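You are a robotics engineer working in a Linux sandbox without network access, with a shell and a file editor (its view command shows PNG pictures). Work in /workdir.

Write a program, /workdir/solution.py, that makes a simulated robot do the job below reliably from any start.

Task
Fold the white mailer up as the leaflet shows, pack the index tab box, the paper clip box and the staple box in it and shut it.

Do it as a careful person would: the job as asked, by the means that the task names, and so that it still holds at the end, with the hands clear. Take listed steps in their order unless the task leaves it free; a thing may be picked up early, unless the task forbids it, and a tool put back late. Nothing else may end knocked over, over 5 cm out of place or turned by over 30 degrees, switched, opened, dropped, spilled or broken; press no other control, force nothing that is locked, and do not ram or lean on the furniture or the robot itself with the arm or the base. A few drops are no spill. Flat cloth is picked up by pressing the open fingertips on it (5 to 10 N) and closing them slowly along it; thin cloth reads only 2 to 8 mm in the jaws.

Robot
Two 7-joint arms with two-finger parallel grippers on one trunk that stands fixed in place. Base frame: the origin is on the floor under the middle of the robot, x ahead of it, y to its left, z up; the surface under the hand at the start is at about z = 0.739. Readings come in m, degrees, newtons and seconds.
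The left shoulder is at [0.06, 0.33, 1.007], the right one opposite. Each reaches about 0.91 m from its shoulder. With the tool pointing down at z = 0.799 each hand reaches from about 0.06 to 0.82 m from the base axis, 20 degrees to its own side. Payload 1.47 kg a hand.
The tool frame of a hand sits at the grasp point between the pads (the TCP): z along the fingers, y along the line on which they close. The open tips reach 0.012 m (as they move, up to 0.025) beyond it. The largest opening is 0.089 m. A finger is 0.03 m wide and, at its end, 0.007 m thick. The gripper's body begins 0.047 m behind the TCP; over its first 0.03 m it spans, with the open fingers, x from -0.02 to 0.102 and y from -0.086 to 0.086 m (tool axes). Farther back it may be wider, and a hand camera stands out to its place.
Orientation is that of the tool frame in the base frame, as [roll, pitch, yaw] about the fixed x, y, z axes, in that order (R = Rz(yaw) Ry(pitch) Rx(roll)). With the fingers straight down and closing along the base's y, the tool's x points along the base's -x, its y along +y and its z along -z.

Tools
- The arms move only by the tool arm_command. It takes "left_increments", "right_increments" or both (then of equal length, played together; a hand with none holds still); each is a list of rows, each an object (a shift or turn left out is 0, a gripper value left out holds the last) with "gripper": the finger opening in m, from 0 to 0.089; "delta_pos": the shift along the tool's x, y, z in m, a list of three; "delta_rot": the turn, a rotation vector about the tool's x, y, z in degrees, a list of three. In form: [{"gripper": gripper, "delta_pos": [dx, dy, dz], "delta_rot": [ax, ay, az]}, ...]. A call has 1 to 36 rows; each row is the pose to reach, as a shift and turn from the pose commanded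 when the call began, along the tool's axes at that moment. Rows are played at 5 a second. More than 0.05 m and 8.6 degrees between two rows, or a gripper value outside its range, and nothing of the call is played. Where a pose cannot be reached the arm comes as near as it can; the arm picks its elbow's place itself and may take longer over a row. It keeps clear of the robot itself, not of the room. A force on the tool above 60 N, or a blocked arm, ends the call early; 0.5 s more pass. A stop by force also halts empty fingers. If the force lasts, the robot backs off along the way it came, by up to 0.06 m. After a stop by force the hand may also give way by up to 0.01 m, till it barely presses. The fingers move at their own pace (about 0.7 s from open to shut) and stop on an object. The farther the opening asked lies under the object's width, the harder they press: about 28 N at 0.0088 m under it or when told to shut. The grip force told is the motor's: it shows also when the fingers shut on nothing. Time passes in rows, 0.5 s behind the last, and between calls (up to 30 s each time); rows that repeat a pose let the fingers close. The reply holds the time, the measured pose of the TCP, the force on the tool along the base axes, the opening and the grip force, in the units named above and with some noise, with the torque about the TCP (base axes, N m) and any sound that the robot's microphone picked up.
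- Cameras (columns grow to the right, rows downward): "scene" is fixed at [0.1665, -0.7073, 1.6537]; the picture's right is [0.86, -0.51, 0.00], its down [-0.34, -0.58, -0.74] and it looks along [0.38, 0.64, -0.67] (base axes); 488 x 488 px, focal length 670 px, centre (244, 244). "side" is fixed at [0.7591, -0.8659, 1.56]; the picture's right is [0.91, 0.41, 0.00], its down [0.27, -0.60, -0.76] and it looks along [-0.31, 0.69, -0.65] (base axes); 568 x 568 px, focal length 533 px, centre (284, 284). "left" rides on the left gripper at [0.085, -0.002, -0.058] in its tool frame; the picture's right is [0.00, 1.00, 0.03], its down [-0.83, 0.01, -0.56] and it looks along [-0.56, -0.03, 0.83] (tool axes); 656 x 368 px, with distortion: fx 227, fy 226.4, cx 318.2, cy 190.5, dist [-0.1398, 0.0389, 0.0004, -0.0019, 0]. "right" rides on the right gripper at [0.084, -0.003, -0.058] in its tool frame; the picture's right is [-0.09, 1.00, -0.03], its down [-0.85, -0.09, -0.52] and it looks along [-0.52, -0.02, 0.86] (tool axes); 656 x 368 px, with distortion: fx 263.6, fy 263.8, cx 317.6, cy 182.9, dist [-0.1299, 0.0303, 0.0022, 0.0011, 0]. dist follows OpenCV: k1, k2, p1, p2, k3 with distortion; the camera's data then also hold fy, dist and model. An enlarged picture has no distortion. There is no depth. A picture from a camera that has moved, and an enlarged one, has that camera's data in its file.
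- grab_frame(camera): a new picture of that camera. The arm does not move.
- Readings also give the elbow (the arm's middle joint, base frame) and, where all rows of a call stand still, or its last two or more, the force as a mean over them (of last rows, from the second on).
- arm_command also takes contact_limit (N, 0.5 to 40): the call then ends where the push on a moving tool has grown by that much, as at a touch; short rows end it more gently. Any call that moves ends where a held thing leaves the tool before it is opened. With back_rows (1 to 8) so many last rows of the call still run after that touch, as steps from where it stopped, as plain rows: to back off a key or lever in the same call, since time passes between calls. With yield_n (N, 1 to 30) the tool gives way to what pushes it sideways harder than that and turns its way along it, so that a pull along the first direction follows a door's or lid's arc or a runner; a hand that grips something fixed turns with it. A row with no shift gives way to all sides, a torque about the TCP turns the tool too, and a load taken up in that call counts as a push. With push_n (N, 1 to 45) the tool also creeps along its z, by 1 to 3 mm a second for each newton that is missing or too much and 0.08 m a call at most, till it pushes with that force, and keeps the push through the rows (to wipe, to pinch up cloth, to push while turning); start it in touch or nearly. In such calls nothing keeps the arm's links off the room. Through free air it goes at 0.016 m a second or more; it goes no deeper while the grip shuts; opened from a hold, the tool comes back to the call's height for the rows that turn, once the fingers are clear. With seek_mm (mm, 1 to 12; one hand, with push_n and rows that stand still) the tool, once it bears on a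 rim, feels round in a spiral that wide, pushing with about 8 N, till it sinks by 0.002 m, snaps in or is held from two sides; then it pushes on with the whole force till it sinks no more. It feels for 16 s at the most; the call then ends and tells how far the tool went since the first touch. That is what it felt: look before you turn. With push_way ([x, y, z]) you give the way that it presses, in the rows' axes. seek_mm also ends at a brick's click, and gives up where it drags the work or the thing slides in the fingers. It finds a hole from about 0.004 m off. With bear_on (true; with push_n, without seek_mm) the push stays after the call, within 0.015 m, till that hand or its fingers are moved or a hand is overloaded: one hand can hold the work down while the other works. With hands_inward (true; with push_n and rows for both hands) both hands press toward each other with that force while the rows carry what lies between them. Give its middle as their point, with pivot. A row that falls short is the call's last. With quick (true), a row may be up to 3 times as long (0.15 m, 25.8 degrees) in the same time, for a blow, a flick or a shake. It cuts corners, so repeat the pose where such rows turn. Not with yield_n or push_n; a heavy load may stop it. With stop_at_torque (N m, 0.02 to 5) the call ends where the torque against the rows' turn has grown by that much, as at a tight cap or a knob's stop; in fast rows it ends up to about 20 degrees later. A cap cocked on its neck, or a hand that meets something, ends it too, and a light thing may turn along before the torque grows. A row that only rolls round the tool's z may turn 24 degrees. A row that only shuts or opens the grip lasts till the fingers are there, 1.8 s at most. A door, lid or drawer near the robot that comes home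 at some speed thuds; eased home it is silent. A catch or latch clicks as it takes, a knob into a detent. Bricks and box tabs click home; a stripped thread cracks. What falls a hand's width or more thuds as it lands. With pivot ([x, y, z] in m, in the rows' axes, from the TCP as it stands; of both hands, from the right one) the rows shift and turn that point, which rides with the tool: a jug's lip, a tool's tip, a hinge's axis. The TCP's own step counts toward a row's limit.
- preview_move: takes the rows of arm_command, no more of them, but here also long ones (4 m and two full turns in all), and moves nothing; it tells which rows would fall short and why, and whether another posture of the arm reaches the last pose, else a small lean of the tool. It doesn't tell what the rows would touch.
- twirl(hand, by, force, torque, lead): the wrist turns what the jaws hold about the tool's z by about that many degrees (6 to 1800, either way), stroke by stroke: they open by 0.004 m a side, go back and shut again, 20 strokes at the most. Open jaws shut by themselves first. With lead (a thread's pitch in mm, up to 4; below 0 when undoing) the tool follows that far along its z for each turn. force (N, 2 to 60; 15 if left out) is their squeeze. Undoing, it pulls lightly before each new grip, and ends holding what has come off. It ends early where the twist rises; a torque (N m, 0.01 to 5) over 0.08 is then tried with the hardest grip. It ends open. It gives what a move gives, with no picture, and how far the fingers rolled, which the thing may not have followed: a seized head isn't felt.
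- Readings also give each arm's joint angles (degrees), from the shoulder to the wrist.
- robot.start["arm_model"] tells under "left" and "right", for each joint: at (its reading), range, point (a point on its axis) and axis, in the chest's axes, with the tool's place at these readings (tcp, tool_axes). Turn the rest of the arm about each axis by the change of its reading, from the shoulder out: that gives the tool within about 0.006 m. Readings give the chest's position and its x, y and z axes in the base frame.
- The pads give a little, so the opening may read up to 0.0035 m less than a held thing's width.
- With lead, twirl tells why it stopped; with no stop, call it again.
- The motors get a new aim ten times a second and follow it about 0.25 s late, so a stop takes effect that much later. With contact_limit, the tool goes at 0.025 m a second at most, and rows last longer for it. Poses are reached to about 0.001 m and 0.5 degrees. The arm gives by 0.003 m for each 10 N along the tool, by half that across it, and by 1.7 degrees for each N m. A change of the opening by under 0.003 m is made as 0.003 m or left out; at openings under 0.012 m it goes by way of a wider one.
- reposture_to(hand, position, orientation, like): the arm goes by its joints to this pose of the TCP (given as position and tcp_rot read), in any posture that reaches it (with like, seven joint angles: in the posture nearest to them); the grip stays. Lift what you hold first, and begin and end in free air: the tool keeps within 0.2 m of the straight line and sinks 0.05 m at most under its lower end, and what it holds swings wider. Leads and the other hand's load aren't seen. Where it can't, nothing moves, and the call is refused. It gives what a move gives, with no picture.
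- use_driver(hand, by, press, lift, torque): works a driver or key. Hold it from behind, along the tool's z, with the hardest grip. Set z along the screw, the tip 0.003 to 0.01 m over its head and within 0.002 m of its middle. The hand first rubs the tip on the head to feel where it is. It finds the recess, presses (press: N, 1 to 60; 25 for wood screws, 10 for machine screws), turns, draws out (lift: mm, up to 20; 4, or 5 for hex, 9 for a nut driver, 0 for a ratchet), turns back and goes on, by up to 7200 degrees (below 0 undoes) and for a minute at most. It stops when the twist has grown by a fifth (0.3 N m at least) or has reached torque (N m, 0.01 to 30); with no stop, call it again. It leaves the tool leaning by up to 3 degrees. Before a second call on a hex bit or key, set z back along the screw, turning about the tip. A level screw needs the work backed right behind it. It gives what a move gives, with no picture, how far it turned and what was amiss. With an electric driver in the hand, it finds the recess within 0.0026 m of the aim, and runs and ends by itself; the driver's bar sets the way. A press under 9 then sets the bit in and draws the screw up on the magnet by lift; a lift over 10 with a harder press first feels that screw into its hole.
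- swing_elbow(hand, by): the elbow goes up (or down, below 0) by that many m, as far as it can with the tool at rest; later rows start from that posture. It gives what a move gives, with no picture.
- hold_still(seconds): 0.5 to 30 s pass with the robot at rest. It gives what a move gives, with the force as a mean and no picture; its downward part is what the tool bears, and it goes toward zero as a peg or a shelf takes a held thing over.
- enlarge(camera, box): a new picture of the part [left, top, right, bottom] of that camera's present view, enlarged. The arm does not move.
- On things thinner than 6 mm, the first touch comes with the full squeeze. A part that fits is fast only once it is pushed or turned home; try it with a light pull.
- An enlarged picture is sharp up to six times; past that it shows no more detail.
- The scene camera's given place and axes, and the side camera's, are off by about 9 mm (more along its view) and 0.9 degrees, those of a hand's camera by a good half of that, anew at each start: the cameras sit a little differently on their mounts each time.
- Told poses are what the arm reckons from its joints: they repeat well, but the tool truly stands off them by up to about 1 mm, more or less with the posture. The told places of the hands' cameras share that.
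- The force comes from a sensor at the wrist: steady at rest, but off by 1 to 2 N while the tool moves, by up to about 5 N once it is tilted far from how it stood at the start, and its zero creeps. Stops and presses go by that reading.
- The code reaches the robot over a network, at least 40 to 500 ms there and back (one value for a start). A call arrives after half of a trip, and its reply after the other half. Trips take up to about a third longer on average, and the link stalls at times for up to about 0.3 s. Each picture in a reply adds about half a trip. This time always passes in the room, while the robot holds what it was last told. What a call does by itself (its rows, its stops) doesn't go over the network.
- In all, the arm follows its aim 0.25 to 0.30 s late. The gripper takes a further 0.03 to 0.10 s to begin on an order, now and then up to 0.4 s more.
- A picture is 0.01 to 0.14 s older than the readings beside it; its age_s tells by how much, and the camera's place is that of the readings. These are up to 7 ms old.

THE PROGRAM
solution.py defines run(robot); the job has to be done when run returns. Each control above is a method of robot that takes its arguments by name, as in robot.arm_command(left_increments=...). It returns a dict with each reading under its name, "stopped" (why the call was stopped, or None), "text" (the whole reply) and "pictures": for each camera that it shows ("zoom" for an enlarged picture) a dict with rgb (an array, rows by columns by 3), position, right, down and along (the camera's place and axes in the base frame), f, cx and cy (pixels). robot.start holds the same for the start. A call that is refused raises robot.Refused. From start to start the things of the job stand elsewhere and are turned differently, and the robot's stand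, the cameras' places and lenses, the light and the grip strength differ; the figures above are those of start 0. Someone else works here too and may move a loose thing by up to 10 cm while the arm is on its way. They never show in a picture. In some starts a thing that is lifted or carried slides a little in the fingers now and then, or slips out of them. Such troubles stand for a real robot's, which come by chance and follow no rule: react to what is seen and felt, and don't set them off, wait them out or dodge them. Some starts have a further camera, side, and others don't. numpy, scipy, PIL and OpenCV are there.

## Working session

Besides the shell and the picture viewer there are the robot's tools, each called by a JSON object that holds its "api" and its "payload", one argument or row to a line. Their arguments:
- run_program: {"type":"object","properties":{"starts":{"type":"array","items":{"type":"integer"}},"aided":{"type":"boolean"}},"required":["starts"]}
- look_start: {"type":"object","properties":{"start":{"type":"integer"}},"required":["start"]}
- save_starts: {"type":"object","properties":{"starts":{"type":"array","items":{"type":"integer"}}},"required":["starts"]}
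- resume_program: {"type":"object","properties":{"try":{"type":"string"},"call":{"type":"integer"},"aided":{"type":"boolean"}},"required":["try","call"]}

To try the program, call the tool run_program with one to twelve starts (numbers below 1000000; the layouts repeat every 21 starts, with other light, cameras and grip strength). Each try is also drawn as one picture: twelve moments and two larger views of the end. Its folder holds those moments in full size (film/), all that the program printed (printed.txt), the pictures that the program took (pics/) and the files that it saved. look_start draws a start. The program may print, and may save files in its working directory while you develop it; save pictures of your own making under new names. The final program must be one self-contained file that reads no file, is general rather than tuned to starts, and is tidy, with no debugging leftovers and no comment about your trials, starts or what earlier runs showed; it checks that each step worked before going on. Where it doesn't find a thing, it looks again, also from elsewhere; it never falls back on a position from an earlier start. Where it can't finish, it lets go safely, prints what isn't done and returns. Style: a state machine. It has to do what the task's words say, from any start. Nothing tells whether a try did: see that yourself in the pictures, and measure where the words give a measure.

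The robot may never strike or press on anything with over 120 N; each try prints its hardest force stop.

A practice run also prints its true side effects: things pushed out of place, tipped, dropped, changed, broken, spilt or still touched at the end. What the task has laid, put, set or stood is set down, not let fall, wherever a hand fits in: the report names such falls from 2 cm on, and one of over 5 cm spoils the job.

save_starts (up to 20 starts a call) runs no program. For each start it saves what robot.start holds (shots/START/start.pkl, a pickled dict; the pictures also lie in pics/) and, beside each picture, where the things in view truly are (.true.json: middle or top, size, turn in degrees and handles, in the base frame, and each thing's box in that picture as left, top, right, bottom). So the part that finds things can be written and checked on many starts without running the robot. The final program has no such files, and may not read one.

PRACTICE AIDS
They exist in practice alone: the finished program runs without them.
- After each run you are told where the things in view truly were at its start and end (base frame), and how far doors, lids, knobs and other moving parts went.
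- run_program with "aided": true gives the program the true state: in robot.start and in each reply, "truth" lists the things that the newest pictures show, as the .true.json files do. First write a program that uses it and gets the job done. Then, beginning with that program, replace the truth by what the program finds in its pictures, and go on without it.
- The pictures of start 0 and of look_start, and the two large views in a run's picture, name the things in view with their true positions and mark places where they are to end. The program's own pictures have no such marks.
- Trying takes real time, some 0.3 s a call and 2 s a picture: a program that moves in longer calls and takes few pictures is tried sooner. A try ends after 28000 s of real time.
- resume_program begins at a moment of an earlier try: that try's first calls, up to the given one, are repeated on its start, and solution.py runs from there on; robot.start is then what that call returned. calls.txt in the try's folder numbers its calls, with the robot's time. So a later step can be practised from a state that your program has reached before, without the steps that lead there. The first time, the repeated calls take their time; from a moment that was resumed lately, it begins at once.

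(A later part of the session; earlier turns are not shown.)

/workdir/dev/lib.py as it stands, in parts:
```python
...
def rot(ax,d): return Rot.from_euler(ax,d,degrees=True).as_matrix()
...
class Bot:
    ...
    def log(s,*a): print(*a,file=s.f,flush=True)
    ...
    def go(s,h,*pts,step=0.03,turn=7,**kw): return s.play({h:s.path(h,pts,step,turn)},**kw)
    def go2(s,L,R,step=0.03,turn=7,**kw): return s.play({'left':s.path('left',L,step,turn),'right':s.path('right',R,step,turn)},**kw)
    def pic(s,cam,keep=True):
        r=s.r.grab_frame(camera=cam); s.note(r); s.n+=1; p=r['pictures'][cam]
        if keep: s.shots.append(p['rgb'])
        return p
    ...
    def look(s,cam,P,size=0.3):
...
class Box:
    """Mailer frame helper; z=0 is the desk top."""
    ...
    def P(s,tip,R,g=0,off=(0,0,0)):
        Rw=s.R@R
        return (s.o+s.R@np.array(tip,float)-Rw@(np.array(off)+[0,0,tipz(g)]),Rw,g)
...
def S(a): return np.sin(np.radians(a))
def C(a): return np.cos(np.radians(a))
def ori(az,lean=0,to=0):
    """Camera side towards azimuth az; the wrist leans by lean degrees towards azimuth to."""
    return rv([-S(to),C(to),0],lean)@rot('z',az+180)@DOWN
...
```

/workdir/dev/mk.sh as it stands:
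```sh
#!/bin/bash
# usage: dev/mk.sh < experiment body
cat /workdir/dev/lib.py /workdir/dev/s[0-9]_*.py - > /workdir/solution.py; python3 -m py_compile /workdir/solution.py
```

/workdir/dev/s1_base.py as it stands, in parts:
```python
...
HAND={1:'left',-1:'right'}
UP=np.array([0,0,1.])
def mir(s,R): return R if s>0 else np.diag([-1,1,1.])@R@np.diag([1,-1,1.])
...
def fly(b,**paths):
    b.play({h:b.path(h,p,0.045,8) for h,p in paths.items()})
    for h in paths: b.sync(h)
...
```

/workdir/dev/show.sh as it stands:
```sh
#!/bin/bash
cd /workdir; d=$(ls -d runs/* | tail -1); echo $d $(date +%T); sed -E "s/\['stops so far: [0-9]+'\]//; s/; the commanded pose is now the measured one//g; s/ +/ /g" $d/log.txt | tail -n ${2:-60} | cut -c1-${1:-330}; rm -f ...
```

```bash
cd /workdir && cat dev/clr.py dev/arm.py dev/geo.py; dev/show.sh; ls runs | tail -5; ls runs/050_start16 runs/050_start16/film; cat runs/050_start16/calls.txt | tail -20
```

```text
import numpy as np, cv2
from lib import *
def poly(pts,step=0.003):
    P=np.array(pts,float); out=[]
    for a,b in zip(P,np.roll(P,-1,0)):
        n=int(np.linalg.norm(b-a)/0.0015)+1; out+=[a+(b-a)*t for t in np.arange(n)/n]
    c=(P*1e4).astype(np.float32)
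    out+=[(x,y) for x in np.arange(P[:,0].min(),P[:,0].max(),step) for y in np.arange(P[:,1].min(),P[:,1].max(),step) if cv2.pointPolygonTest(c,(x*1e4,y*1e4),False)>0]
    return np.c_[np.array(out),np.zeros(len(out))]
def rc(x0,x1,y0,y1): return poly([(x0,y0),(x1,y0),(x1,y1),(x0,y1)])
PAN={'base':(None,None,None,rc(-.093,.093,-.054,.054)),'fw':('base',(0,-.054,0),(-1,0,0),rc(-.0905,.0905,-.119,-.054)),'bw':('base',(0,.054,0),(1,0,0),rc(-.0905,.0905,.054,.1195)),
 'l':('bw',(0,.1195,0),(1,0,0),rc(-.0825,.0825,.1195,.2233)),'tf':('l',(0,.2233,0),(1,0,0),poly([(-.077,.2233),(.077,.2233),(.077,.263),(.071,.277),(.057,.283),(-.057,.283),(-.071,.277),(-.077,.263)]))}
for s,k in((1,'r'),(-1,'l')):
    M=np.array([s,1,1]); ax=(0,-s,0)
    for f,w in((-1,'f'),(1,'b')): PAN[k+w+'e']=(w+'w',(s*.0905,0,0),ax,poly([(.0905,.0565),(.141,.0565),(.141,.101),(.116,.116),(.0905,.118)])*[s,f,1])
    PAN[k+'ow']=('base',(s*.093,0,0),ax,rc(.093,.1585,-.055,.055)*M); PAN[k+'wt']=(k+'ow',(s*.1585,0,0),ax,rc(.1585,.165,-.052,.052)*M); PAN[k+'iw']=(k+'wt',(s*.165,0,0),ax,rc(.165,.231,-.051,.051)*M)
    PAN[k+'lw']=('l',(s*.0825,0,0),ax,poly([(.0825,.121),(.103,.127),(.12,.138),(.132,.152),(.137,.165),(.137,.197),(.0825,.217)])*M)
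def pose(k,A):
    par,o,ax,_=PAN[k]
    if par is None: return np.eye(3),np.array([0,0,.0015])
    R,t=pose(par,A); r=rv(ax,A.get(k,0)); o=np.array(o); return R@r,t+R@(o-r@o)
def cloud(A): return {k:PAN[k][3]@pose(k,A)[0].T+pose(k,A)[1] for k in PAN}
def boxes(g):
    t=tipz(g); B=[]
    def add(n,x0,x1,y0,y1,z0,z1,R=np.eye(3)): B.append((n,np.array([x0+x1,y0+y1,z0+z1])/2,abs(np.array([x1-x0,y1-y0,z1-z0]))/2,R))
    for s in(1,-1):
        add('plate',-.0155,.0155,s*g/2,s*(g/2+.0055),t-.04,t); add('rib',-.008,.008,s*g/2,s*(g/2+.013),t-.04,t-.012)
        add('link',-.012,.012,s*g/2,s*(g/2+.022),t-.06,t-.04); add('link',-.016,.016,s*g/4,s*(.052+g*.38),-.08,t-.058)
    add('body',-.022,.022,-.045,.045,-.077,-.047); add('body',-.037,.037,-.05,.05,-.15,-.077); add('block',-.056,0,-.02,.02,-.12,-.08); add('wrist',-.042,.042,-.042,.042,-.26,-.15)
    add('cam',.0775,.1125,-.0175,.0175,-.0905,-.0555,rot('y',-33)); add('rod',.02,.1,-.006,.006,-.111,-.099,rot('y',-42))
    return B
def clear(A,p,R,g,skip=(),n=3,C=None):
    out={}
    for k,P in (C or cloud(A)).items():
        Q=(P-p)@R
        for nm,c,e,r in boxes(g):
            if (nm,k) in skip or (nm,'*') in skip: continue
            d=abs((Q-c)@r)-e; v=(np.linalg.norm(np.maximum(d,0),axis=1)+np.minimum(d.max(1),0)).min()-.0015
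            out[nm+'/'+k]=min(v,out.get(nm+'/'+k,9))
    for nm,c,e,r in boxes(g): out[nm+'/desk']=min(out.get(nm+'/desk',9),(p+R@c)[2]-abs((R@r)[2])@e)
    return sorted((round(v*1000,1),k) for k,v in out.items())[:n]
def tcp(tip,R,g=0,off=(0,0,0)): return np.array(tip)-R@(np.array(off)+[0,0,tipz(g)])
def show(l): return ' '.join('%s:%.0f'%(k,v) for v,k in l)
import numpy as np, pickle
from scipy.spatial.transform import Rotation as Rot
AM=pickle.load(open('/workdir/shots/12/start.pkl','rb'))['arm_model']
def rodr(a,t):
    K=np.array([[0,-a[2],a[1]],[a[2],0,-a[0]],[-a[1],a[0],0]]); return np.eye(3)+np.sin(t)*K+(1-np.cos(t))*K@K
def fk(h,q):
    M=AM[h]; R=np.eye(3); t=np.array([0,0,1.007]); P=[];A=[]
    for p,a,q0,qq in zip(M['point'],M['axis'],M['at'],q):
        p=np.array(p);a=np.array(a)/np.linalg.norm(a); P.append(R@p+t);A.append(R@a)
        r=rodr(a,np.radians(qq-q0)); t=t+R@(p-r@p); R=R@r
    p=R@np.array(M['tcp'])+t; Rt=R@np.array(M['tool_axes']).T
    P=np.array(P);A=np.array(A)
    return p,Rt,np.vstack([np.cross(A,p-P).T,A.T]),P
import numpy as np, cv2
def proj(c,P):
    d=np.asarray(P)-c['position']; z=d@c['along']; x=(d@c['right'])/z; y=(d@c['down'])/z
    if c.get('dist') is not None:
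        k1,k2,p1,p2,k3=c['dist']; r=x*x+y*y; k=1+r*(k1+r*(k2+r*k3))
        x,y=x*k+2*p1*x*y+p2*(r+2*x*x),y*k+p1*(r+2*y*y)+2*p2*x*y
    return np.stack([c['cx']+c['f']*x,c['cy']+c.get('fy',c['f'])*y],-1)
def rect(c,o,ex,ey,xr,yr,res):
    X,Y=np.meshgrid(np.arange(xr[0],xr[1],res),np.arange(yr[1],yr[0],-res))
    uv=(proj(c,np.array(o)+X[...,None]*np.array(ex)+Y[...,None]*np.array(ey))-0.5).astype(np.float32)
    return cv2.remap(c['rgb'],uv[...,0],uv[...,1],cv2.INTER_CUBIC)
def grid(im,xr,yr,res,step=0.01,lab=2):
    im=im.copy(); o=im.copy()
    for i in range(int(np.ceil(xr[0]/step)),int(xr[1]/step)+1):
        u=int(round((i*step-xr[0])/res)); cv2.line(o,(u,0),(u,im.shape[0]),(255,0,0) if i%5==0 else (0,0,255),1)
    for i in range(int(np.ceil(yr[0]/step)),int(yr[1]/step)+1):
        v=int(round((yr[1]-i*step)/res)); cv2.line(o,(0,v),(im.shape[1],v),(255,0,0) if i%5==0 else (0,0,255),1)
    im=cv2.addWeighted(im,0.75,o,0.25,0)
    for i in range(int(np.ceil(xr[0]/step)),int(xr[1]/step)+1):
        if i%lab==0: cv2.putText(im,str(int(round(i*step*1000))),(int((i*step-xr[0])/res)-8,12),0,0.35,(255,255,0),1)
    for i in range(int(np.ceil(yr[0]/step)),int(yr[1]/step)+1):
        if i%lab==0: cv2.putText(im,str(int(round(i*step*1000))),(0,int((yr[1]-i*step)/res)+4),0,0.35,(255,255,0),1)
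    return im
runs/050_start16 18:33:33
#2 t=263.7 R(-149.9 -30.3 121.0) e(0.3 0.0 1.0) F(-0.1 0.0 0.0) | bw=89 fw=89 lwt=95 l=6 rbe=90 rfe=90 riw=86 row=90 rwt=94
#3 t=264.8 L(91.0 -12.0 38.4) e(0.3 0.4 -0.3) F(-0.3 0.3 0.6) o9.5 | 
#4 t=266.5 L(84.3 72.8 38.5) e(0.0 -0.7 0.1) F(-0.2 0.1 0.0) o9.5 | lfe=90
#5 t=267.8 L(84.3 72.6 39.0) e(0.1 -0.8 0.1) F(-0.3 0.1 0.1) o34.3 | 
#6 t=268.9 L(85.4 73.4 88.8) e(-0.6 0.4 -0.1) F(-0.3 0.0 -0.2) o34.3 | 
[ 0.451 -0.002 0.746] 86.0
#8 t=272.6 L(118.5 48.1 177.7) e(0.2 -0.1 -0.0) F(-0.4 0.3 -0.3) o39.6 R(-118.9 48.2 177.5) e(-0.1 -0.4 -0.2) F(0.1 -0.3 0.0) o39.9 | lbe=90 low=90
#9 t=274.9 L(118.0 51.4 132.3) e(0.0 -0.4 -0.3) F(-0.2 0.2 0.1) o2.7 R(-118.7 51.7 132.1) e(-0.2 -0.1 -0.5) F(-0.2 -0.2 0.1) o2.7 | liw=86
 pic 0 
#12 t=281.0 L(78.2 15.7 130.0) e(0.2 0.1 -0.1) F(-0.3 -1.3 0.1) o3.2 R(-77.8 16.1 130.1) e(-0.4 0.3 -0.0) F(0.0 1.3 0.0) o3.2 | llw=97 rlw=96
 pic 1 
#14 t=283.6 L(77.4 -14.9 91.2) e(-0.0 -0.6 0.4) F(-0.3 -0.3 0.0) o3.2 R(-78.0 -14.8 90.9) e(-0.2 0.1 0.2) F(-0.8 1.6 2.7) o3.2 | l=41
 pic 2 
#16 t=286.6 L(100.4 -53.3 137.7) e(0.5 -0.1 -0.1) F(0.3 0.6 -0.7) o20.1 R(-100.5 -52.5 137.0) e(-0.2 0.1 -0.9) F(-0.5 -0.3 -0.2) o20.1 | llw=71 rlw=71
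#18 t=290.0 L(199.4 -49.7 149.9) e(-0.3 -0.6 -0.0) F(-0.2 0.2 -0.1) o20.1 R(-200.4 -49.8 148.9) e(-0.0 -0.2 -1.0) F(-0.4 0.5 -0.1) o20.1 | llw=42 rlw=42
 pic 4 
#20 t=293.5 R(-100.3 -30.7 173.2) e(0.0 -0.3 1.5) F(-1.3 1.7 1.3) o60.0 | llw=56 l=17
#22 t=295.2 R(-51.3 -30.9 171.2) e(0.4 0.7 -0.4) F(-1.1 2.0 1.0) | llw=53 l=19
#23 t=300.4 R(-53.9 -47.9 149.6) e(11.1 -2.6 19.8) F(8.5 -3.5 36.8) | l=22
 pic 6 
#25 t=304.3 R(-109.2 -41.0 150.6) e(-0.7 0.8 -1.1) F(-1.5 2.1 1.2) o24.8 | lwt=93
046_start16
047_start16
048_start16
049_start16
050_start16
runs/050_start16:
calls.txt
film
film.png
log.txt
pics
printed.txt
rec.pkl
sheet.png
solution.py

runs/050_start16/film:
00_199s.png
01_211s.png
02_222s.png
03_236s.png
04_248s.png
05_262s.png
06_262s.png
07_262s.png
08_269s.png
09_275s.png
10_290s.png
11_305s.png
169 269.0 s grab_frame
170 272.6 s arm_command
171 274.9 s arm_command
172 275.1 s grab_frame
173 275.3 s enlarge
174 281.0 s arm_command
175 281.2 s enlarge
176 283.6 s arm_command
177 283.8 s enlarge
178 286.6 s arm_command
179 286.8 s grab_frame
180 290.0 s arm_command
181 290.1 s enlarge
182 293.5 s arm_command
183 293.7 s grab_frame
184 295.2 s arm_command
185 300.4 s arm_command
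186 300.5 s enlarge
187 304.3 s arm_command
188 304.5 s grab_frame
```

View /tmp/m.png

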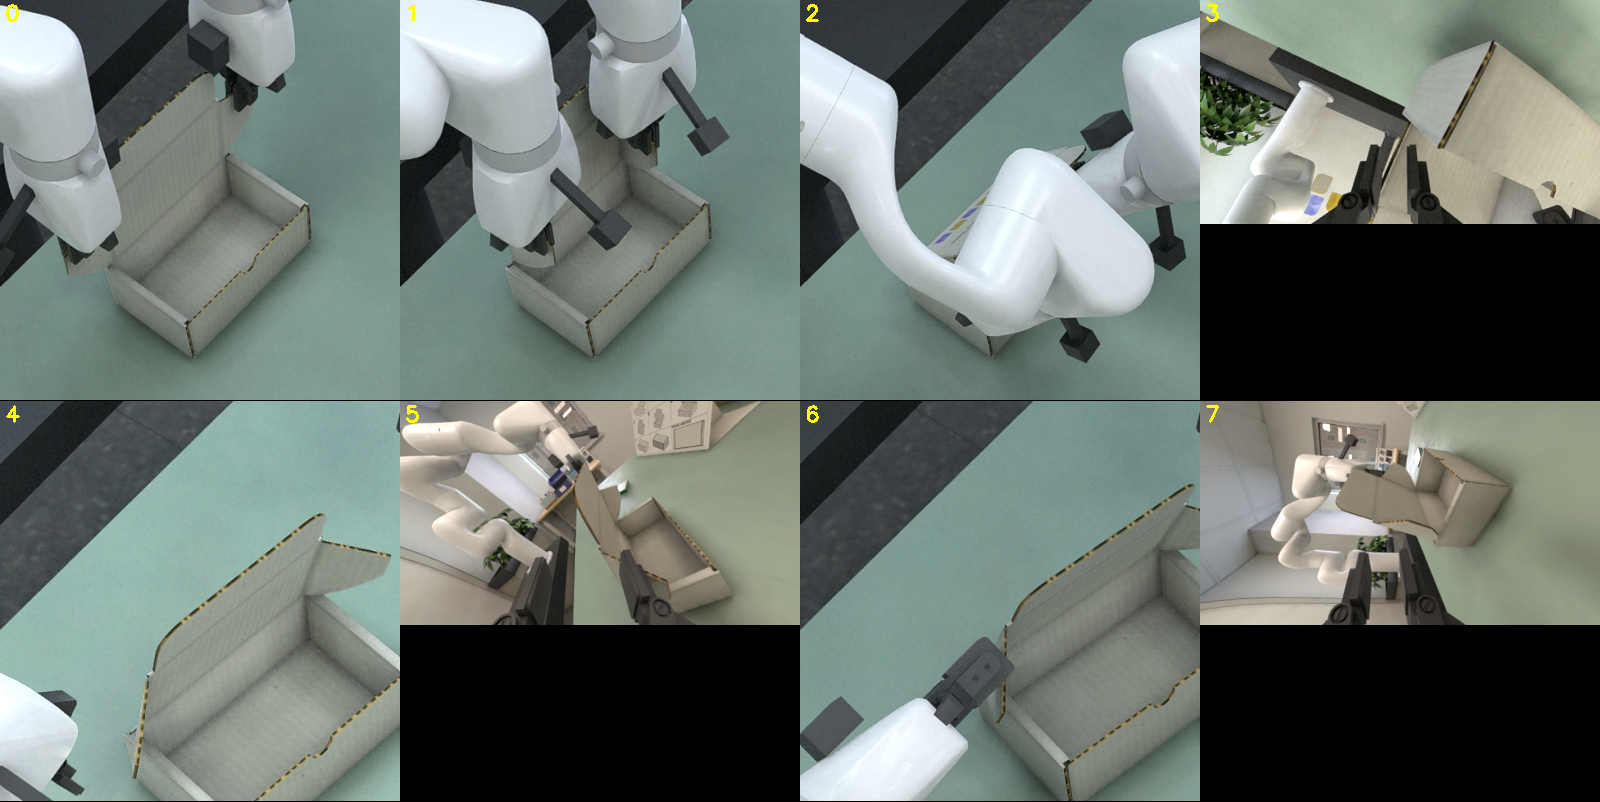

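```bash
cd /workdir
python3 - <<'EOF'
import pickle
AM=pickle.load(open('/workdir/shots/12/start.pkl','rb'))['arm_model']
print(AM['right']['range'],AM['left']['range'])
EOF
cat > dev/s4_lid.py <<'EOF'
LID=np.array([0,0.056,0.067])
def on_lid(lam,x,u,w): return LID+rot('x',lam)@[x,-w,u]
def wing_pose(m,s,lam,phi,g,up=0,out=0):
    p=on_lid(lam,s*(0.0825+0.036*C(phi)+out),0.066+up,0.036*S(phi))
    return m.P(p,rot('x',lam)@mir(s,ori(-phi)),g)
def wings(b,m,lam=4,top=43):
    both=lambda keys,**k: b.go2(*[[wing_pose(m,s,*q) for q in keys] for s in(1,-1)],**k)
    fly(b,**{HAND[s]:[m.P([s*0.13,-0.03,0.12],ori(-90)),m.P([s*0.13,-0.03,0.18],mir(s,ori(-60)),0.04),wing_pose(m,s,lam,0,0.04,0.045)] for s in(1,-1)})
    both([(lam,0,0.04,0.02),(lam,0,0.04),(lam,0,0),(lam,0,0)])
    both([(lam,a,0) for a in np.linspace(8,97,12)])
    both([(a,97,0) for a in np.linspace(lam,top,8)])
def on_tuck(lam,tau,x,r,n=0): return on_lid(lam,x,0.1038+r*C(tau)+n*S(tau),r*S(tau)-n*C(tau))
def off_wing(m,s,lam): return [wing_pose(m,s,lam,*q) for q in((92,0),(92,0.016),(92,0.016,0.035),(92,0.016,0.04,0.08))]
def touch(m,p,n,R,gap=0):
    """Shut fingertip on the board face whose mid-plane point is p and whose normal is n."""
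    n=np.array(n,float); c=-np.array([0.0155,0.0055])*np.clip((n@R)[:2]*8,-1,1)
    return m.P(p+n*(0.0015+gap),R,0,(*c,0))
def lid_pose(m,lam,gap=0,u=0.06): return touch(m,on_lid(lam,0.02,u,0),[0,C(lam),S(lam)],ori(-90,30,35),gap)
def tuck_pose(m,lam,tau,r,gap=0): return touch(m,on_tuck(lam,tau,-0.03,r),[0,C(lam+tau),S(lam+tau)],mir(-1,ori(-90,30,0)),gap)
def shut(b,m,lam=42,top=84):
    h='right'; P=lambda t,g,x=-0.058: m.P(on_tuck(lam,t,x,0.034),rot('x',lam+t)@mir(-1,ori(180,90,0)),g)
    see=lambda: b.look('side',m.o+UP*0.08,0.3)
    b.go(h,*off_wing(m,-1,lam)); fly(b,right=[P(0,0.05,-0.16),P(0,0.05,-0.1)]); b.pic(h)
    b.go(h,P(0,0.05),P(0,0),P(0,0))
    b.go('left',*off_wing(m,1,lam)); R=ori(-90,30,35)
    fly(b,left=[m.P([0.15,0.03,0.17],R),lid_pose(m,lam,0.03)]); b.go('left',lid_pose(m,lam,0.005),lid_pose(m,lam)); see()
    b.go(h,*[P(t,0) for t in np.linspace(8,top,11)]); see()
    b.go(h,*[P(t,0) for t in np.linspace(top-8,44,5)],P(44,0.02),P(44,0.02,-0.11)); b.pic(h)
    R=mir(-1,ori(-90,30,0))
    fly(b,right=[m.P([-0.13,-0.07,0.19],R),tuck_pose(m,lam,35,0.048,0.02)]); see()
    b.go(h,*[tuck_pose(m,lam,t,0.048) for t in np.linspace(35,110,8)]); see()
    keys=[(46,110,0.048),(50,110,0.048),(54,110,0.048),(58,110,0.046),(62,110,0.04),(66,106,0.034)]
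    b.go2([lid_pose(m,k[0]) for k in keys],[tuck_pose(m,*k) for k in keys]); see()
    b.go(h,tuck_pose(m,66,100,0.03,0.02),m.P([-0.13,-0.09,0.12],R)); see()
    b.go('left',*[lid_pose(m,a) for a in(70,75,80,85)]); see()
    b.go('left',lid_pose(m,90)); b.go('left',lid_pose(m,90,-0.004)); b.go('left',lid_pose(m,90,-0.008)); see()
    b.go('left',lid_pose(m,90),lid_pose(m,90,0.08)); see(); b.r.hold_still(seconds=10); see()
EOF
dev/mk.sh <<'EOF'
def ex(b):
    b.pic('scene',False); m=Box(b); b.log(m.o,b.T['white mailer']['yaw']); m.o=np.array([.451,-.002,.746]); m.R=rot('z',86)
    b.g={h:0. for h in H}
    shut(b,m)
EOF
```

```text
[[-175.0, 175.0], [-116.0, 118.0], [-175.0, 175.0], [-3.0, 181.0], [-175.0, 175.0], [-95.0, 178.0], [-175.0, 175.0]] [[-175.0, 175.0], [-116.0, 118.0], [-175.0, 175.0], [-3.0, 181.0], [-175.0, 175.0], [-95.0, 178.0], [-175.0, 175.0]]
```

{"api": "resume_program", "payload": {
  "try": "050_start16",
  "call": 176,
  "aided": true
}}

```text
start 16: the program ran to its end; ended at 337 s after 32 calls; force stops 0; side effects: starter box flap is still touched; picture: runs/051_start16/film.png
truly, at the start (base frame, m): white mailer middle [0.547, 0.064, 0.747], turned 75.0 degrees; index tab box middle [0.861, -0.062, 0.754], turned -39.0 degrees; white mailer inside top [0.543, 0.065, 0.749], turned 75.0 degrees; paper clip box middle [0.587, 0.354, 0.754], turned 56.0 degrees; staple box middle [0.793, -0.363, 0.754], turned -168.0 degrees; white mailer right outer wall middle [0.58, 0.185, 0.747], turned to -0.0 degrees (shut 90.0, open 0.0); white mailer right wall top middle [0.59, 0.22, 0.747], turned to 0.0 degrees (shut 90.0, open 0.0); white mailer right back ear middle [0.495, 0.196, 0.747], turned to 0.0 degrees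 (shut 90.0, open 0.0); white mailer right inner wall middle [0.599, 0.254, 0.747], turned to 0.0 degrees (shut 90.0, open 0.0); white mailer right front ear middle [0.659, 0.151, 0.747], turned to -0.0 degrees (shut 90.0, open 0.0); white mailer right lid wing middle [0.409, 0.211, 0.747], turned to 0.0 degrees (shut 90.0, open 0.0); white mailer back wall middle [0.463, 0.087, 0.747], turned to -0.0 degrees (shut 90.0, open 0.0); white mailer front wall middle [0.63, 0.041, 0.747], turned to 0.0 degrees (shut 90.0, open 0.0); white mailer left inner wall middle [0.495, -0.126, 0.747], turned to 0.0 degrees (shut 90.0, open 0.0); white mailer lid middle [0.381, 0.109, 0.747], turned to -0.0 degrees (shut 90.0, open 0.0); white mailer left wall top middle [0.504, -0.092, 0.747], turned to 0.0 degrees (shut 90.0, open 0.0)
truly, at the end (base frame, m): white mailer middle [0.424, -0.073, 0.771], turned 95.0 degrees; index tab box middle [0.861, -0.062, 0.754], turned -39.0 degrees; paper clip box middle [0.587, 0.354, 0.754], turned 56.0 degrees; staple box middle [0.793, -0.363, 0.754], turned -168.0 degrees; white mailer left front ear middle [0.46, -0.15, 0.823], turned to 89.5 degrees (shut 90.0, open 0.0); white mailer left wall top middle [0.43, -0.144, 0.856], turned to 93.7 degrees (shut 90.0, open 0.0); white mailer tuck flap middle [0.503, -0.05, 0.833], turned to 11.2 degrees (shut 90.0, open 0.0); white mailer left lid wing middle [0.43, -0.142, 0.833], turned to 89.0 degrees (shut 90.0, open 0.0); white mailer left outer wall middle [0.431, -0.155, 0.826], turned to 89.6 degrees (shut 90.0, open 0.0); white mailer left inner wall middle [0.43, -0.148, 0.824], turned to 85.6 degrees (shut 90.0, open 0.0); white mailer front wall middle [0.476, -0.06, 0.802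], turned to 90.6 degrees (shut 90.0, open 0.0); white mailer right wall top middle [0.415, 0.03, 0.811], turned to 93.1 degrees (shut 90.0, open 0.0); white mailer lid middle [0.422, -0.056, 0.835], turned to 86.8 degrees (shut 90.0, open 0.0); white mailer left back ear middle [0.401, -0.155, 0.823], turned to 89.5 degrees (shut 90.0, open 0.0); white mailer right lid wing middle [0.417, 0.017, 0.791], turned to 89.0 degrees (shut 90.0, open 0.0); white mailer right front ear middle [0.445, 0.024, 0.778], turned to 89.5 degrees (shut 90.0, open 0.0)
truly, parts that move: white mailer right outer wall turns from 90 (shut) to 0 (open) degrees: -0 at the start, -0 to 89.6 on the way, 89.6 at the end; white mailer right wall top turns from 90 (shut) to 0 (open) degrees: 0 at the start, 0 to 94.4 on the way, 93.1 at the end; white mailer right back ear turns from 90 (shut) to 0 (open) degrees: 0 at the start, 0 to 89.5 on the way, 89.5 at the end; white mailer right inner wall turns from 90 (shut) to 0 (open) degrees: 0 at the start, 0 to 86.2 on the way, 86.2 at the end; white mailer right front ear turns from 90 (shut) to 0 (open) degrees: -0 at the start, -0 to 89.5 on the way, 89.5 at the end; white mailer right lid wing turns from 90 (shut) to 0 (open) degrees: 0 at the start, -0.7 to 96.7 on the way, 89 at the end; white mailer back wall turns from 90 (shut) to 0 (open) degrees: -0 at the start, -0 to 91.2 on the way, 89.8 at the end; white mailer front wall turns from 90 (shut) to 0 (open) degrees: 0 at the start, 0 to 91.1 on the way, 90.6 at the end
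```

```bash
cd /workdir && dev/show.sh
```

```text
runs/051_start16 18:37:31
[ 0.446 -0.002 0.746] 86.0
#2 t=286.1 R(-161.8 -40.9 121.1) e(-0.7 -0.5 -0.7) F(-0.5 0.1 -0.1) o16.0 | fw=89 llw=88 lwt=94 l=41 rbe=90 rfe=90 riw=86 rlw=97 row=90 rwt=93
#3 t=290.3 R(-100.2 -36.6 168.5) e(0.3 -0.2 -0.8) F(-1.2 2.2 0.9) o50.0 | 
#5 t=292.0 R(-57.2 -36.4 169.3) e(0.1 0.5 -0.1) F(-1.0 2.2 1.4) o2.7 | bw=91
#6 t=294.3 L(161.2 -42.3 121.8) e(0.4 -0.1 0.3) F(0.0 0.3 0.0) o16.0 | liw=86 low=90 rlw=88
#7 t=297.8 L(14.4 55.0 130.0) e(-0.6 0.5 -0.6) F(-0.2 0.5 0.1) | 
#8 t=299.6 L(13.9 32.2 111.3) e(0.0 -0.1 0.9) F(-0.5 0.4 -0.2) | 
 pic 1 
#11 t=305.2 R(-57.9 -41.5 124.1) e(0.4 -0.1 0.0) F(0.4 2.1 1.1) o3.2 | lbe=90 tf=78
 pic 2 
#13 t=309.0 R(-109.5 -47.2 146.8) e(-0.1 0.5 0.3) F(-1.2 2.7 2.0) o20.1 | l=37 tf=46
#15 t=312.1 R(-41.5 -56.3 195.6) e(14.6 -17.8 17.3) F(10.6 -23.6 19.1) o8.3 | lfe=90 l=48 tf=38
 pic 4 
#17 t=314.8 R(-9.5 -37.2 91.3) e(-14.1 16.2 -13.5) F(1.2 -0.4 3.8) o10.9 | bw=89 fw=91 l=90 tf=8
 pic 5 
#19 t=317.0 L(14.4 16.8 91.3) e(0.2 0.4 0.7) F(-0.4 0.5 0.0) R(-10.4 -42.1 62.4) e(-16.5 17.6 -14.5) F(-1.4 -0.8 3.5) o12.1 | tf=10
 pic 6 
#21 t=318.9 R(-112.9 -73.3 102.8) e(-14.9 17.9 -16.7) F(-0.6 0.6 0.4) o9.2 | l=82 tf=16
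 pic 7 
#23 t=320.7 L(16.5 -17.3 82.2) e(-0.6 0.7 1.8) F(-1.3 0.3 1.8) | l=85 tf=13
 pic 8 
#25 t=321.8 L(16.0 -17.6 77.9) e(-0.8 0.2 2.7) F(-2.6 1.7 5.0) | l=88 tf=11
#26 t=322.7 L(15.8 -17.7 77.7) e(-0.7 0.1 6.4) F(-5.1 2.6 11.6) | 
#27 t=323.6 L(15.7 -17.9 77.5) e(-0.5 -0.0 10.2) F(-8.2 4.5 19.4) | 
 pic 9 
#29 t=325.5 L(16.9 -17.9 155.7) e(-0.5 1.0 0.5) F(-0.1 0.3 0.2) | 
 pic 10 
 pic 11 
```

View /tmp/m.png

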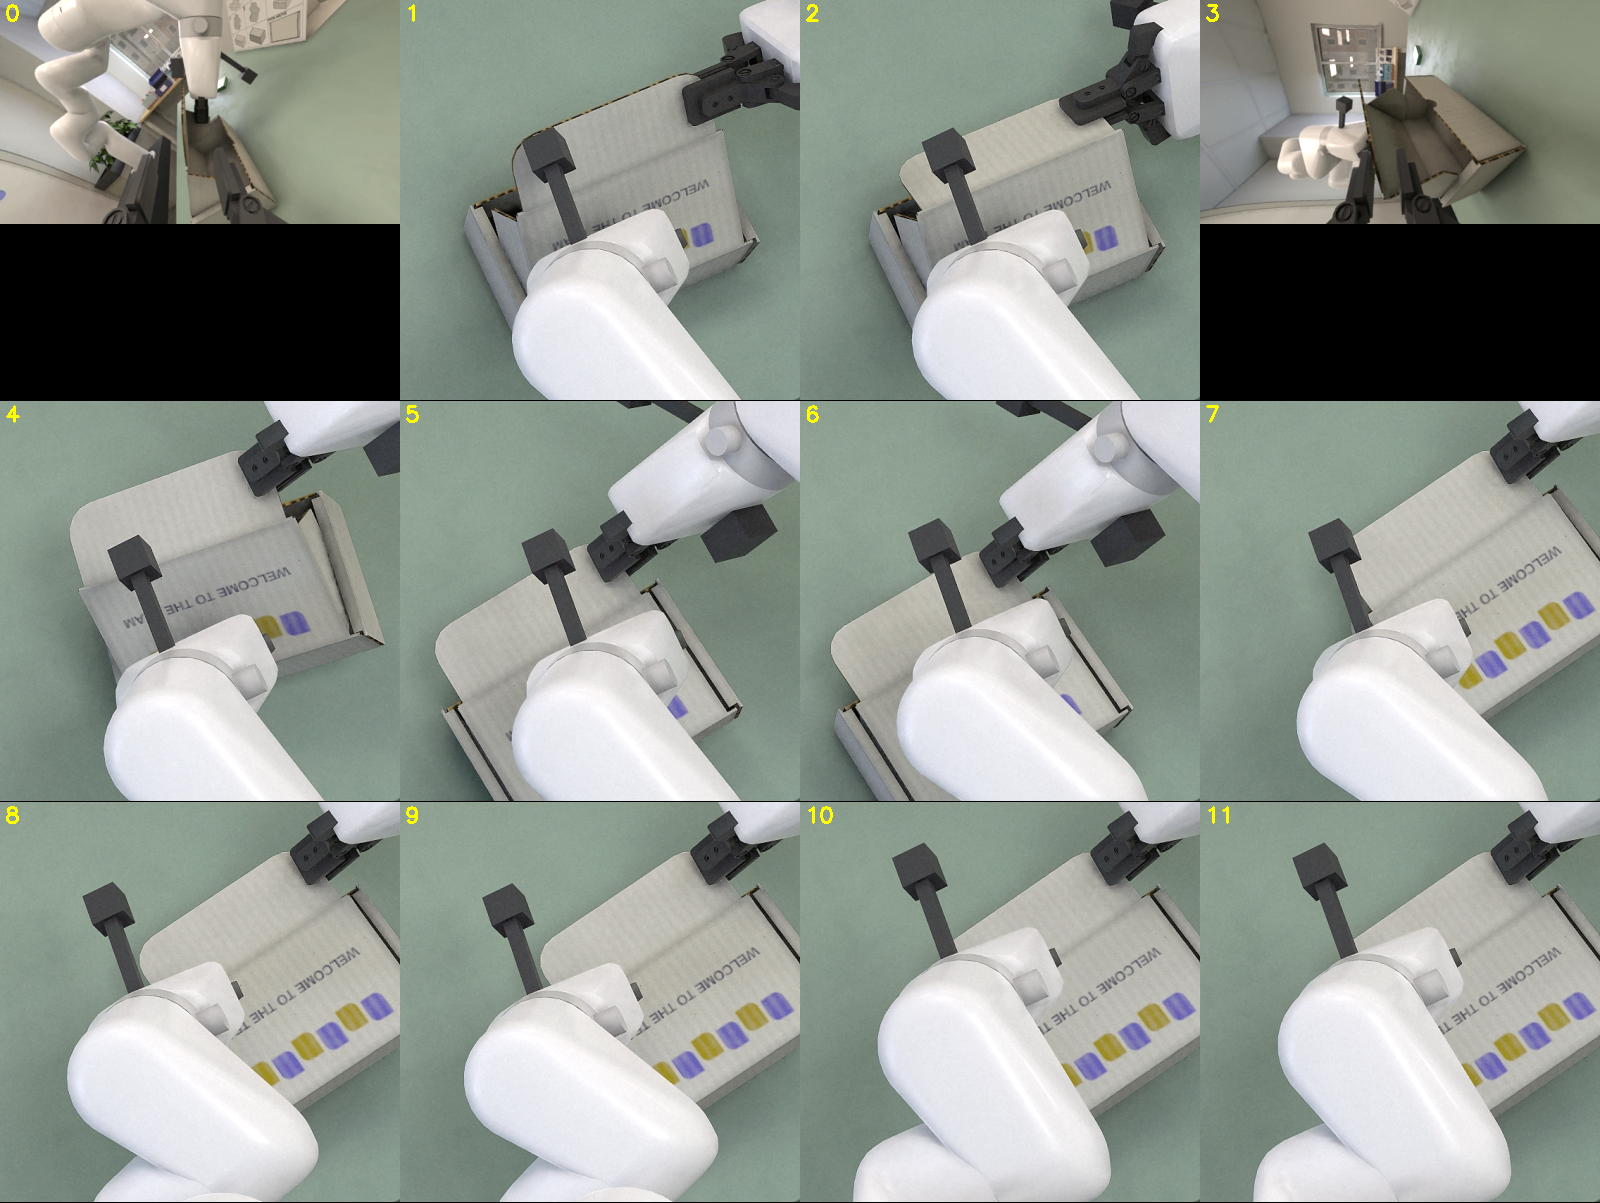

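```bash
cd /workdir && python3 - <<'EOF'
s=open('dev/s4_lid.py').read()
s=s.replace("""    b.go(h,*[P(t,0) for t in np.linspace(top-8,44,5)],P(44,0.02),P(44,0.02,-0.11)); b.pic(h)
""","""def shut2(b,m,lam=42,top=84):
    h='right'; P=lambda t,g,x=-0.058: m.P(on_tuck(lam,t,x,0.034),rot('x',lam+t)@mir(-1,ori(180,90,0)),g)
    see=lambda: b.look('side',m.o+UP*0.08,0.3)
    b.go('left',lid_pose(m,lam,-0.003))
    b.go(h,*[P(t,0) for t in np.linspace(top-8,36,6)],P(36,0.06)); b.go(h,P(36,0.06,-0.11)); b.pic(h)
""")
open('dev/s4_lid.py','w').write(s)
EOF
dev/mk.sh <<'EOF'
def ex(b):
    b.pic('scene',False); m=Box(b); b.log(m.o,b.T['white mailer']['yaw']); m.o=np.array([.451,-.002,.746]); m.R=rot('z',86)
    b.g={h:0. for h in H}
    shut2(b,m)
EOF
```

```text
(no output)
```

{"api": "resume_program", "payload": {
  "try": "051_start16",
  "call": 187,
  "aided": true
}}

```text
start 16: the program ran to its end; ended at 339 s after 24 calls; force stops 0; side effects: none; picture: runs/052_start16/film.png
truly, at the start (base frame, m): white mailer middle [0.547, 0.064, 0.747], turned 75.0 degrees; index tab box middle [0.861, -0.062, 0.754], turned -39.0 degrees; white mailer inside top [0.543, 0.065, 0.749], turned 75.0 degrees; paper clip box middle [0.587, 0.354, 0.754], turned 56.0 degrees; staple box middle [0.793, -0.363, 0.754], turned -168.0 degrees; white mailer right outer wall middle [0.58, 0.185, 0.747], turned to -0.0 degrees (shut 90.0, open 0.0); white mailer right wall top middle [0.59, 0.22, 0.747], turned to 0.0 degrees (shut 90.0, open 0.0); white mailer right back ear middle [0.495, 0.196, 0.747], turned to 0.0 degrees (shut 90.0, open 0.0); white mailer right inner wall middle [0.599, 0.254, 0.747], turned to 0.0 degrees (shut 90.0, open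 0.0); white mailer right front ear middle [0.659, 0.151, 0.747], turned to -0.0 degrees (shut 90.0, open 0.0); white mailer right lid wing middle [0.409, 0.211, 0.747], turned to 0.0 degrees (shut 90.0, open 0.0); white mailer back wall middle [0.463, 0.087, 0.747], turned to -0.0 degrees (shut 90.0, open 0.0); white mailer front wall middle [0.63, 0.041, 0.747], turned to 0.0 degrees (shut 90.0, open 0.0); white mailer left inner wall middle [0.495, -0.126, 0.747], turned to 0.0 degrees (shut 90.0, open 0.0); white mailer lid middle [0.381, 0.109, 0.747], turned to -0.0 degrees (shut 90.0, open 0.0); white mailer left wall top middle [0.504, -0.092, 0.747], turned to 0.0 degrees (shut 90.0, open 0.0)
truly, at the end (base frame, m): white mailer middle [0.457, -0.001, 0.747], turned 80.0 degrees; index tab box middle [0.861, -0.062, 0.754], turned -39.0 degrees; white mailer inside top [0.453, 0.0, 0.749], turned 80.0 degrees; paper clip box middle [0.587, 0.354, 0.754], turned 56.0 degrees; staple box middle [0.793, -0.363, 0.754], turned -168.0 degrees; white mailer lid middle [0.453, 0.0, 0.831], turned to 67.6 degrees (shut 90.0, open 0.0); white mailer tuck flap middle [0.529, -0.013, 0.844], turned to 33.6 degrees (shut 90.0, open 0.0); white mailer right lid wing middle [0.476, 0.08, 0.809], turned to 88.6 degrees (shut 90.0, open 0.0); white mailer right wall top middle [0.473, 0.088, 0.812], turned to 93.2 degrees (shut 90.0, open 0.0); white mailer left wall top middle [0.441, -0.089, 0.812], turned to 93.8 degrees (shut 90.0, open 0.0); white mailer left lid wing middle [0.447, -0.083, 0.809], turned to 88.6 degrees (shut 90.0, open 0.0); white mailer left front ear middle [0.471, -0.095, 0.779], turned to 89.5 degrees (shut 90.0, open 0.0); white mailer left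 outer wall middle [0.441, -0.093, 0.78], turned to 89.6 degrees (shut 90.0, open 0.0); white mailer front wall middle [0.51, -0.01, 0.779], turned to 89.5 degrees (shut 90.0, open 0.0); white mailer left inner wall middle [0.442, -0.086, 0.78], turned to 85.6 degrees (shut 90.0, open 0.0); white mailer right inner wall middle [0.472, 0.085, 0.78], turned to 86.2 degrees (shut 90.0, open 0.0)
truly, parts that move: white mailer right outer wall turns from 90 (shut) to 0 (open) degrees: -0 at the start, -0 to 89.6 on the way, 89.6 at the end; white mailer right wall top turns from 90 (shut) to 0 (open) degrees: 0 at the start, 0 to 93.2 on the way, 93.2 at the end; white mailer right back ear turns from 90 (shut) to 0 (open) degrees: 0 at the start, 0 to 0 on the way, 0 at the end; white mailer right inner wall turns from 90 (shut) to 0 (open) degrees: 0 at the start, 0 to 86.2 on the way, 86.2 at the end; white mailer right front ear turns from 90 (shut) to 0 (open) degrees: -0 at the start, -0 to 89.5 on the way, 89.5 at the end; white mailer right lid wing turns from 90 (shut) to 0 (open) degrees: 0 at the start, 0 to 96.7 on the way, 88.6 at the end; white mailer back wall turns from 90 (shut) to 0 (open) degrees: -0 at the start, -0 to 91.2 on the way, 91.2 at the end; white mailer front wall turns from 90 (shut) to 0 (open) degrees: 0 at the start, 0 to 89.5 on the way, 89.5 at the end
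```

```bash
cd /workdir && dev/show.sh
```

```text
runs/052_start16 18:39:40
[ 0.439 -0.001 0.746] 86.0
#2 t=306.4 L(14.0 30.5 108.9) e(-0.5 0.0 0.5) F(-3.5 0.9 3.2) | bw=91 lfe=90 liw=86 llw=88 low=90 lwt=94 l=42 riw=86 rlw=88 rwt=93 tf=81
#3 t=310.2 R(-57.8 -46.0 152.0) e(-0.5 0.2 0.7) F(-1.1 2.1 1.1) o59.7 | row=90 tf=38
#4 t=311.3 R(-109.3 -46.3 151.4) e(-0.2 0.6 0.2) F(-1.1 2.2 0.9) o59.7 | 
#6 t=314.5 R(-25.4 -39.5 179.2) e(-0.3 -0.2 0.6) F(-0.5 0.4 -0.6) | fw=90 rfe=90
 pic 1 
#9 t=317.3 R(-25.8 -53.6 105.2) e(0.8 -0.7 -0.1) F(0.5 -0.2 2.2) | l=64 tf=52
 pic 2 
#11 t=319.4 L(13.9 15.9 90.0) e(1.1 -0.1 -0.6) F(-0.1 0.2 -0.1) R(-27.5 -60.5 77.2) e(0.2 -0.2 -0.1) F(-0.4 0.6 0.8) | l=76 tf=49
 pic 3 
#13 t=321.4 R(-129.8 -89.8 119.6) e(-0.1 0.1 -0.5) F(-0.5 0.8 -0.1) | l=70 tf=42
 pic 4 
#15 t=323.1 L(16.0 -19.4 81.7) e(1.4 -0.0 1.3) F(-0.9 -0.1 2.4) | l=80
 pic 5 
#17 t=324.2 L(16.2 -20.0 77.3) e(1.5 0.2 2.0) F(0.2 0.0 3.9) | l=84
#18 t=325.1 L(16.2 -19.9 74.7) e(1.4 0.2 3.4) F(-1.1 0.7 7.4) | l=86 tf=39
#19 t=326.1 L(16.2 -20.3 74.2) e(1.7 0.2 6.9) F(-4.9 3.8 15.0) | tf=35
 pic 6 
#21 t=327.9 L(16.3 -18.9 154.7) e(0.4 0.3 -0.5) F(-0.1 0.2 -0.1) | l=68
 pic 7 
 pic 8 
```

View /tmp/m.png

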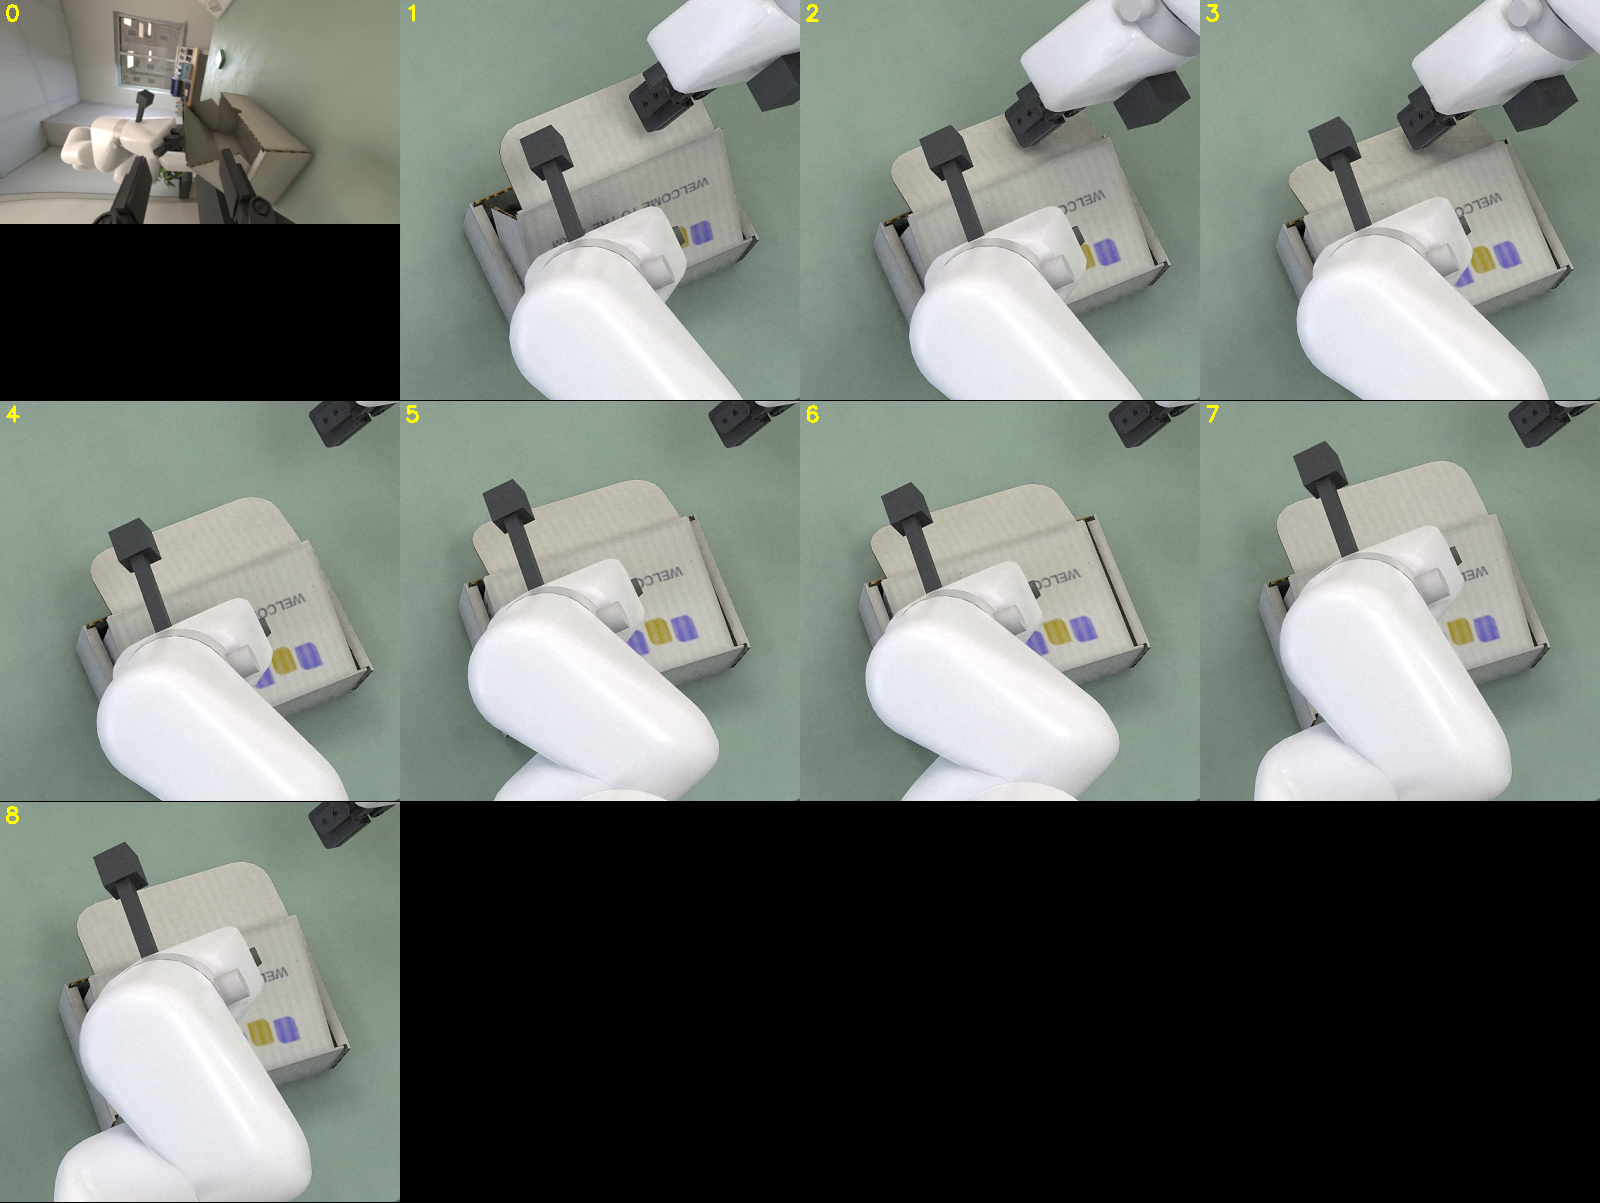

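```bash
cd /workdir
python3 - <<'EOF'
s=open('dev/s4_lid.py').read()
i=s.index("    R=mir(-1,ori(-90,30,0))\n    fly(b,right=[m.P([-0.13")
s=s[:i]+'''def shut3(b,m):
    h='right'; see=lambda: b.look('scene',m.o+UP*0.07,0.3); R=ori(-90)
    E=lambda lam,tau,gap=0: m.P(on_tuck(lam,tau,0,0.0597,-0.0015)-[0,gap,0.008],R,0.04,(-0.0155,0,0))
    L=lambda lam,u,gap=0: touch(m,on_lid(lam,0,u,0),[0,C(lam),S(lam)],ori(-50,35,45),gap)
    b.go('left',L(43,0.05),L(50,0.045),L(60,0.04))
    fly(b,right=[m.P([-0.13,-0.11,0.17],mir(-1,ori(-90,40,0)),0.06),E(60,36,0.015)]); see()
    keys=[(60,38),(59,50),(57,62),(55,74),(53,86),(51,98),(50,106),(49,114)]
    b.go2([L(k[0],0.04) for k in keys[:4]],[E(*k) for k in keys[:4]]); see()
    b.go2([L(k[0],0.04) for k in keys[4:]],[E(*k) for k in keys[4:]]); see(); b.log(b.T['white mailer']['centre'],b.T['white mailer']['yaw'])
    keys=[(53,0),(57,0),(61,0.002),(65,0.008),(70,0.016)]
    b.go2([L(k[0],0.045,-0.002) for k in keys],[E(49,114,k[1]) for k in keys]); see()
    b.go(h,E(49,114,0.03),m.P([-0.15,-0.1,0.12],R,0.04)); see()
def shut4(b,m):
    see=lambda: b.look('scene',m.o+UP*0.07,0.3)
    L=lambda lam,u,gap=0: touch(m,on_lid(lam,0,u,0),[0,C(lam),S(lam)],ori(-50,35,45),gap)
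    b.go('left',L(66,0.045,0.01),L(66,0.08,0.012),*[L(a,0.08) for a in(70,75,80,85)]); see()
    b.go('left',L(90,0.08)); b.go('left',L(90,0.08,-0.004)); b.go('left',L(90,0.08,-0.008)); see()
    b.go('left',L(90,0.08),L(90,0.08,0.08)); see(); b.r.hold_still(seconds=10); see()
'''
open('dev/s4_lid.py','w').write(s)
EOF
dev/mk.sh <<'EOF'
def ex(b):
    b.pic('scene',False); m=Box(b); b.log(m.o,b.T['white mailer']['yaw'])
    shut3(b,m); shut4(b,m)
EOF
```

```text
(no output)
```

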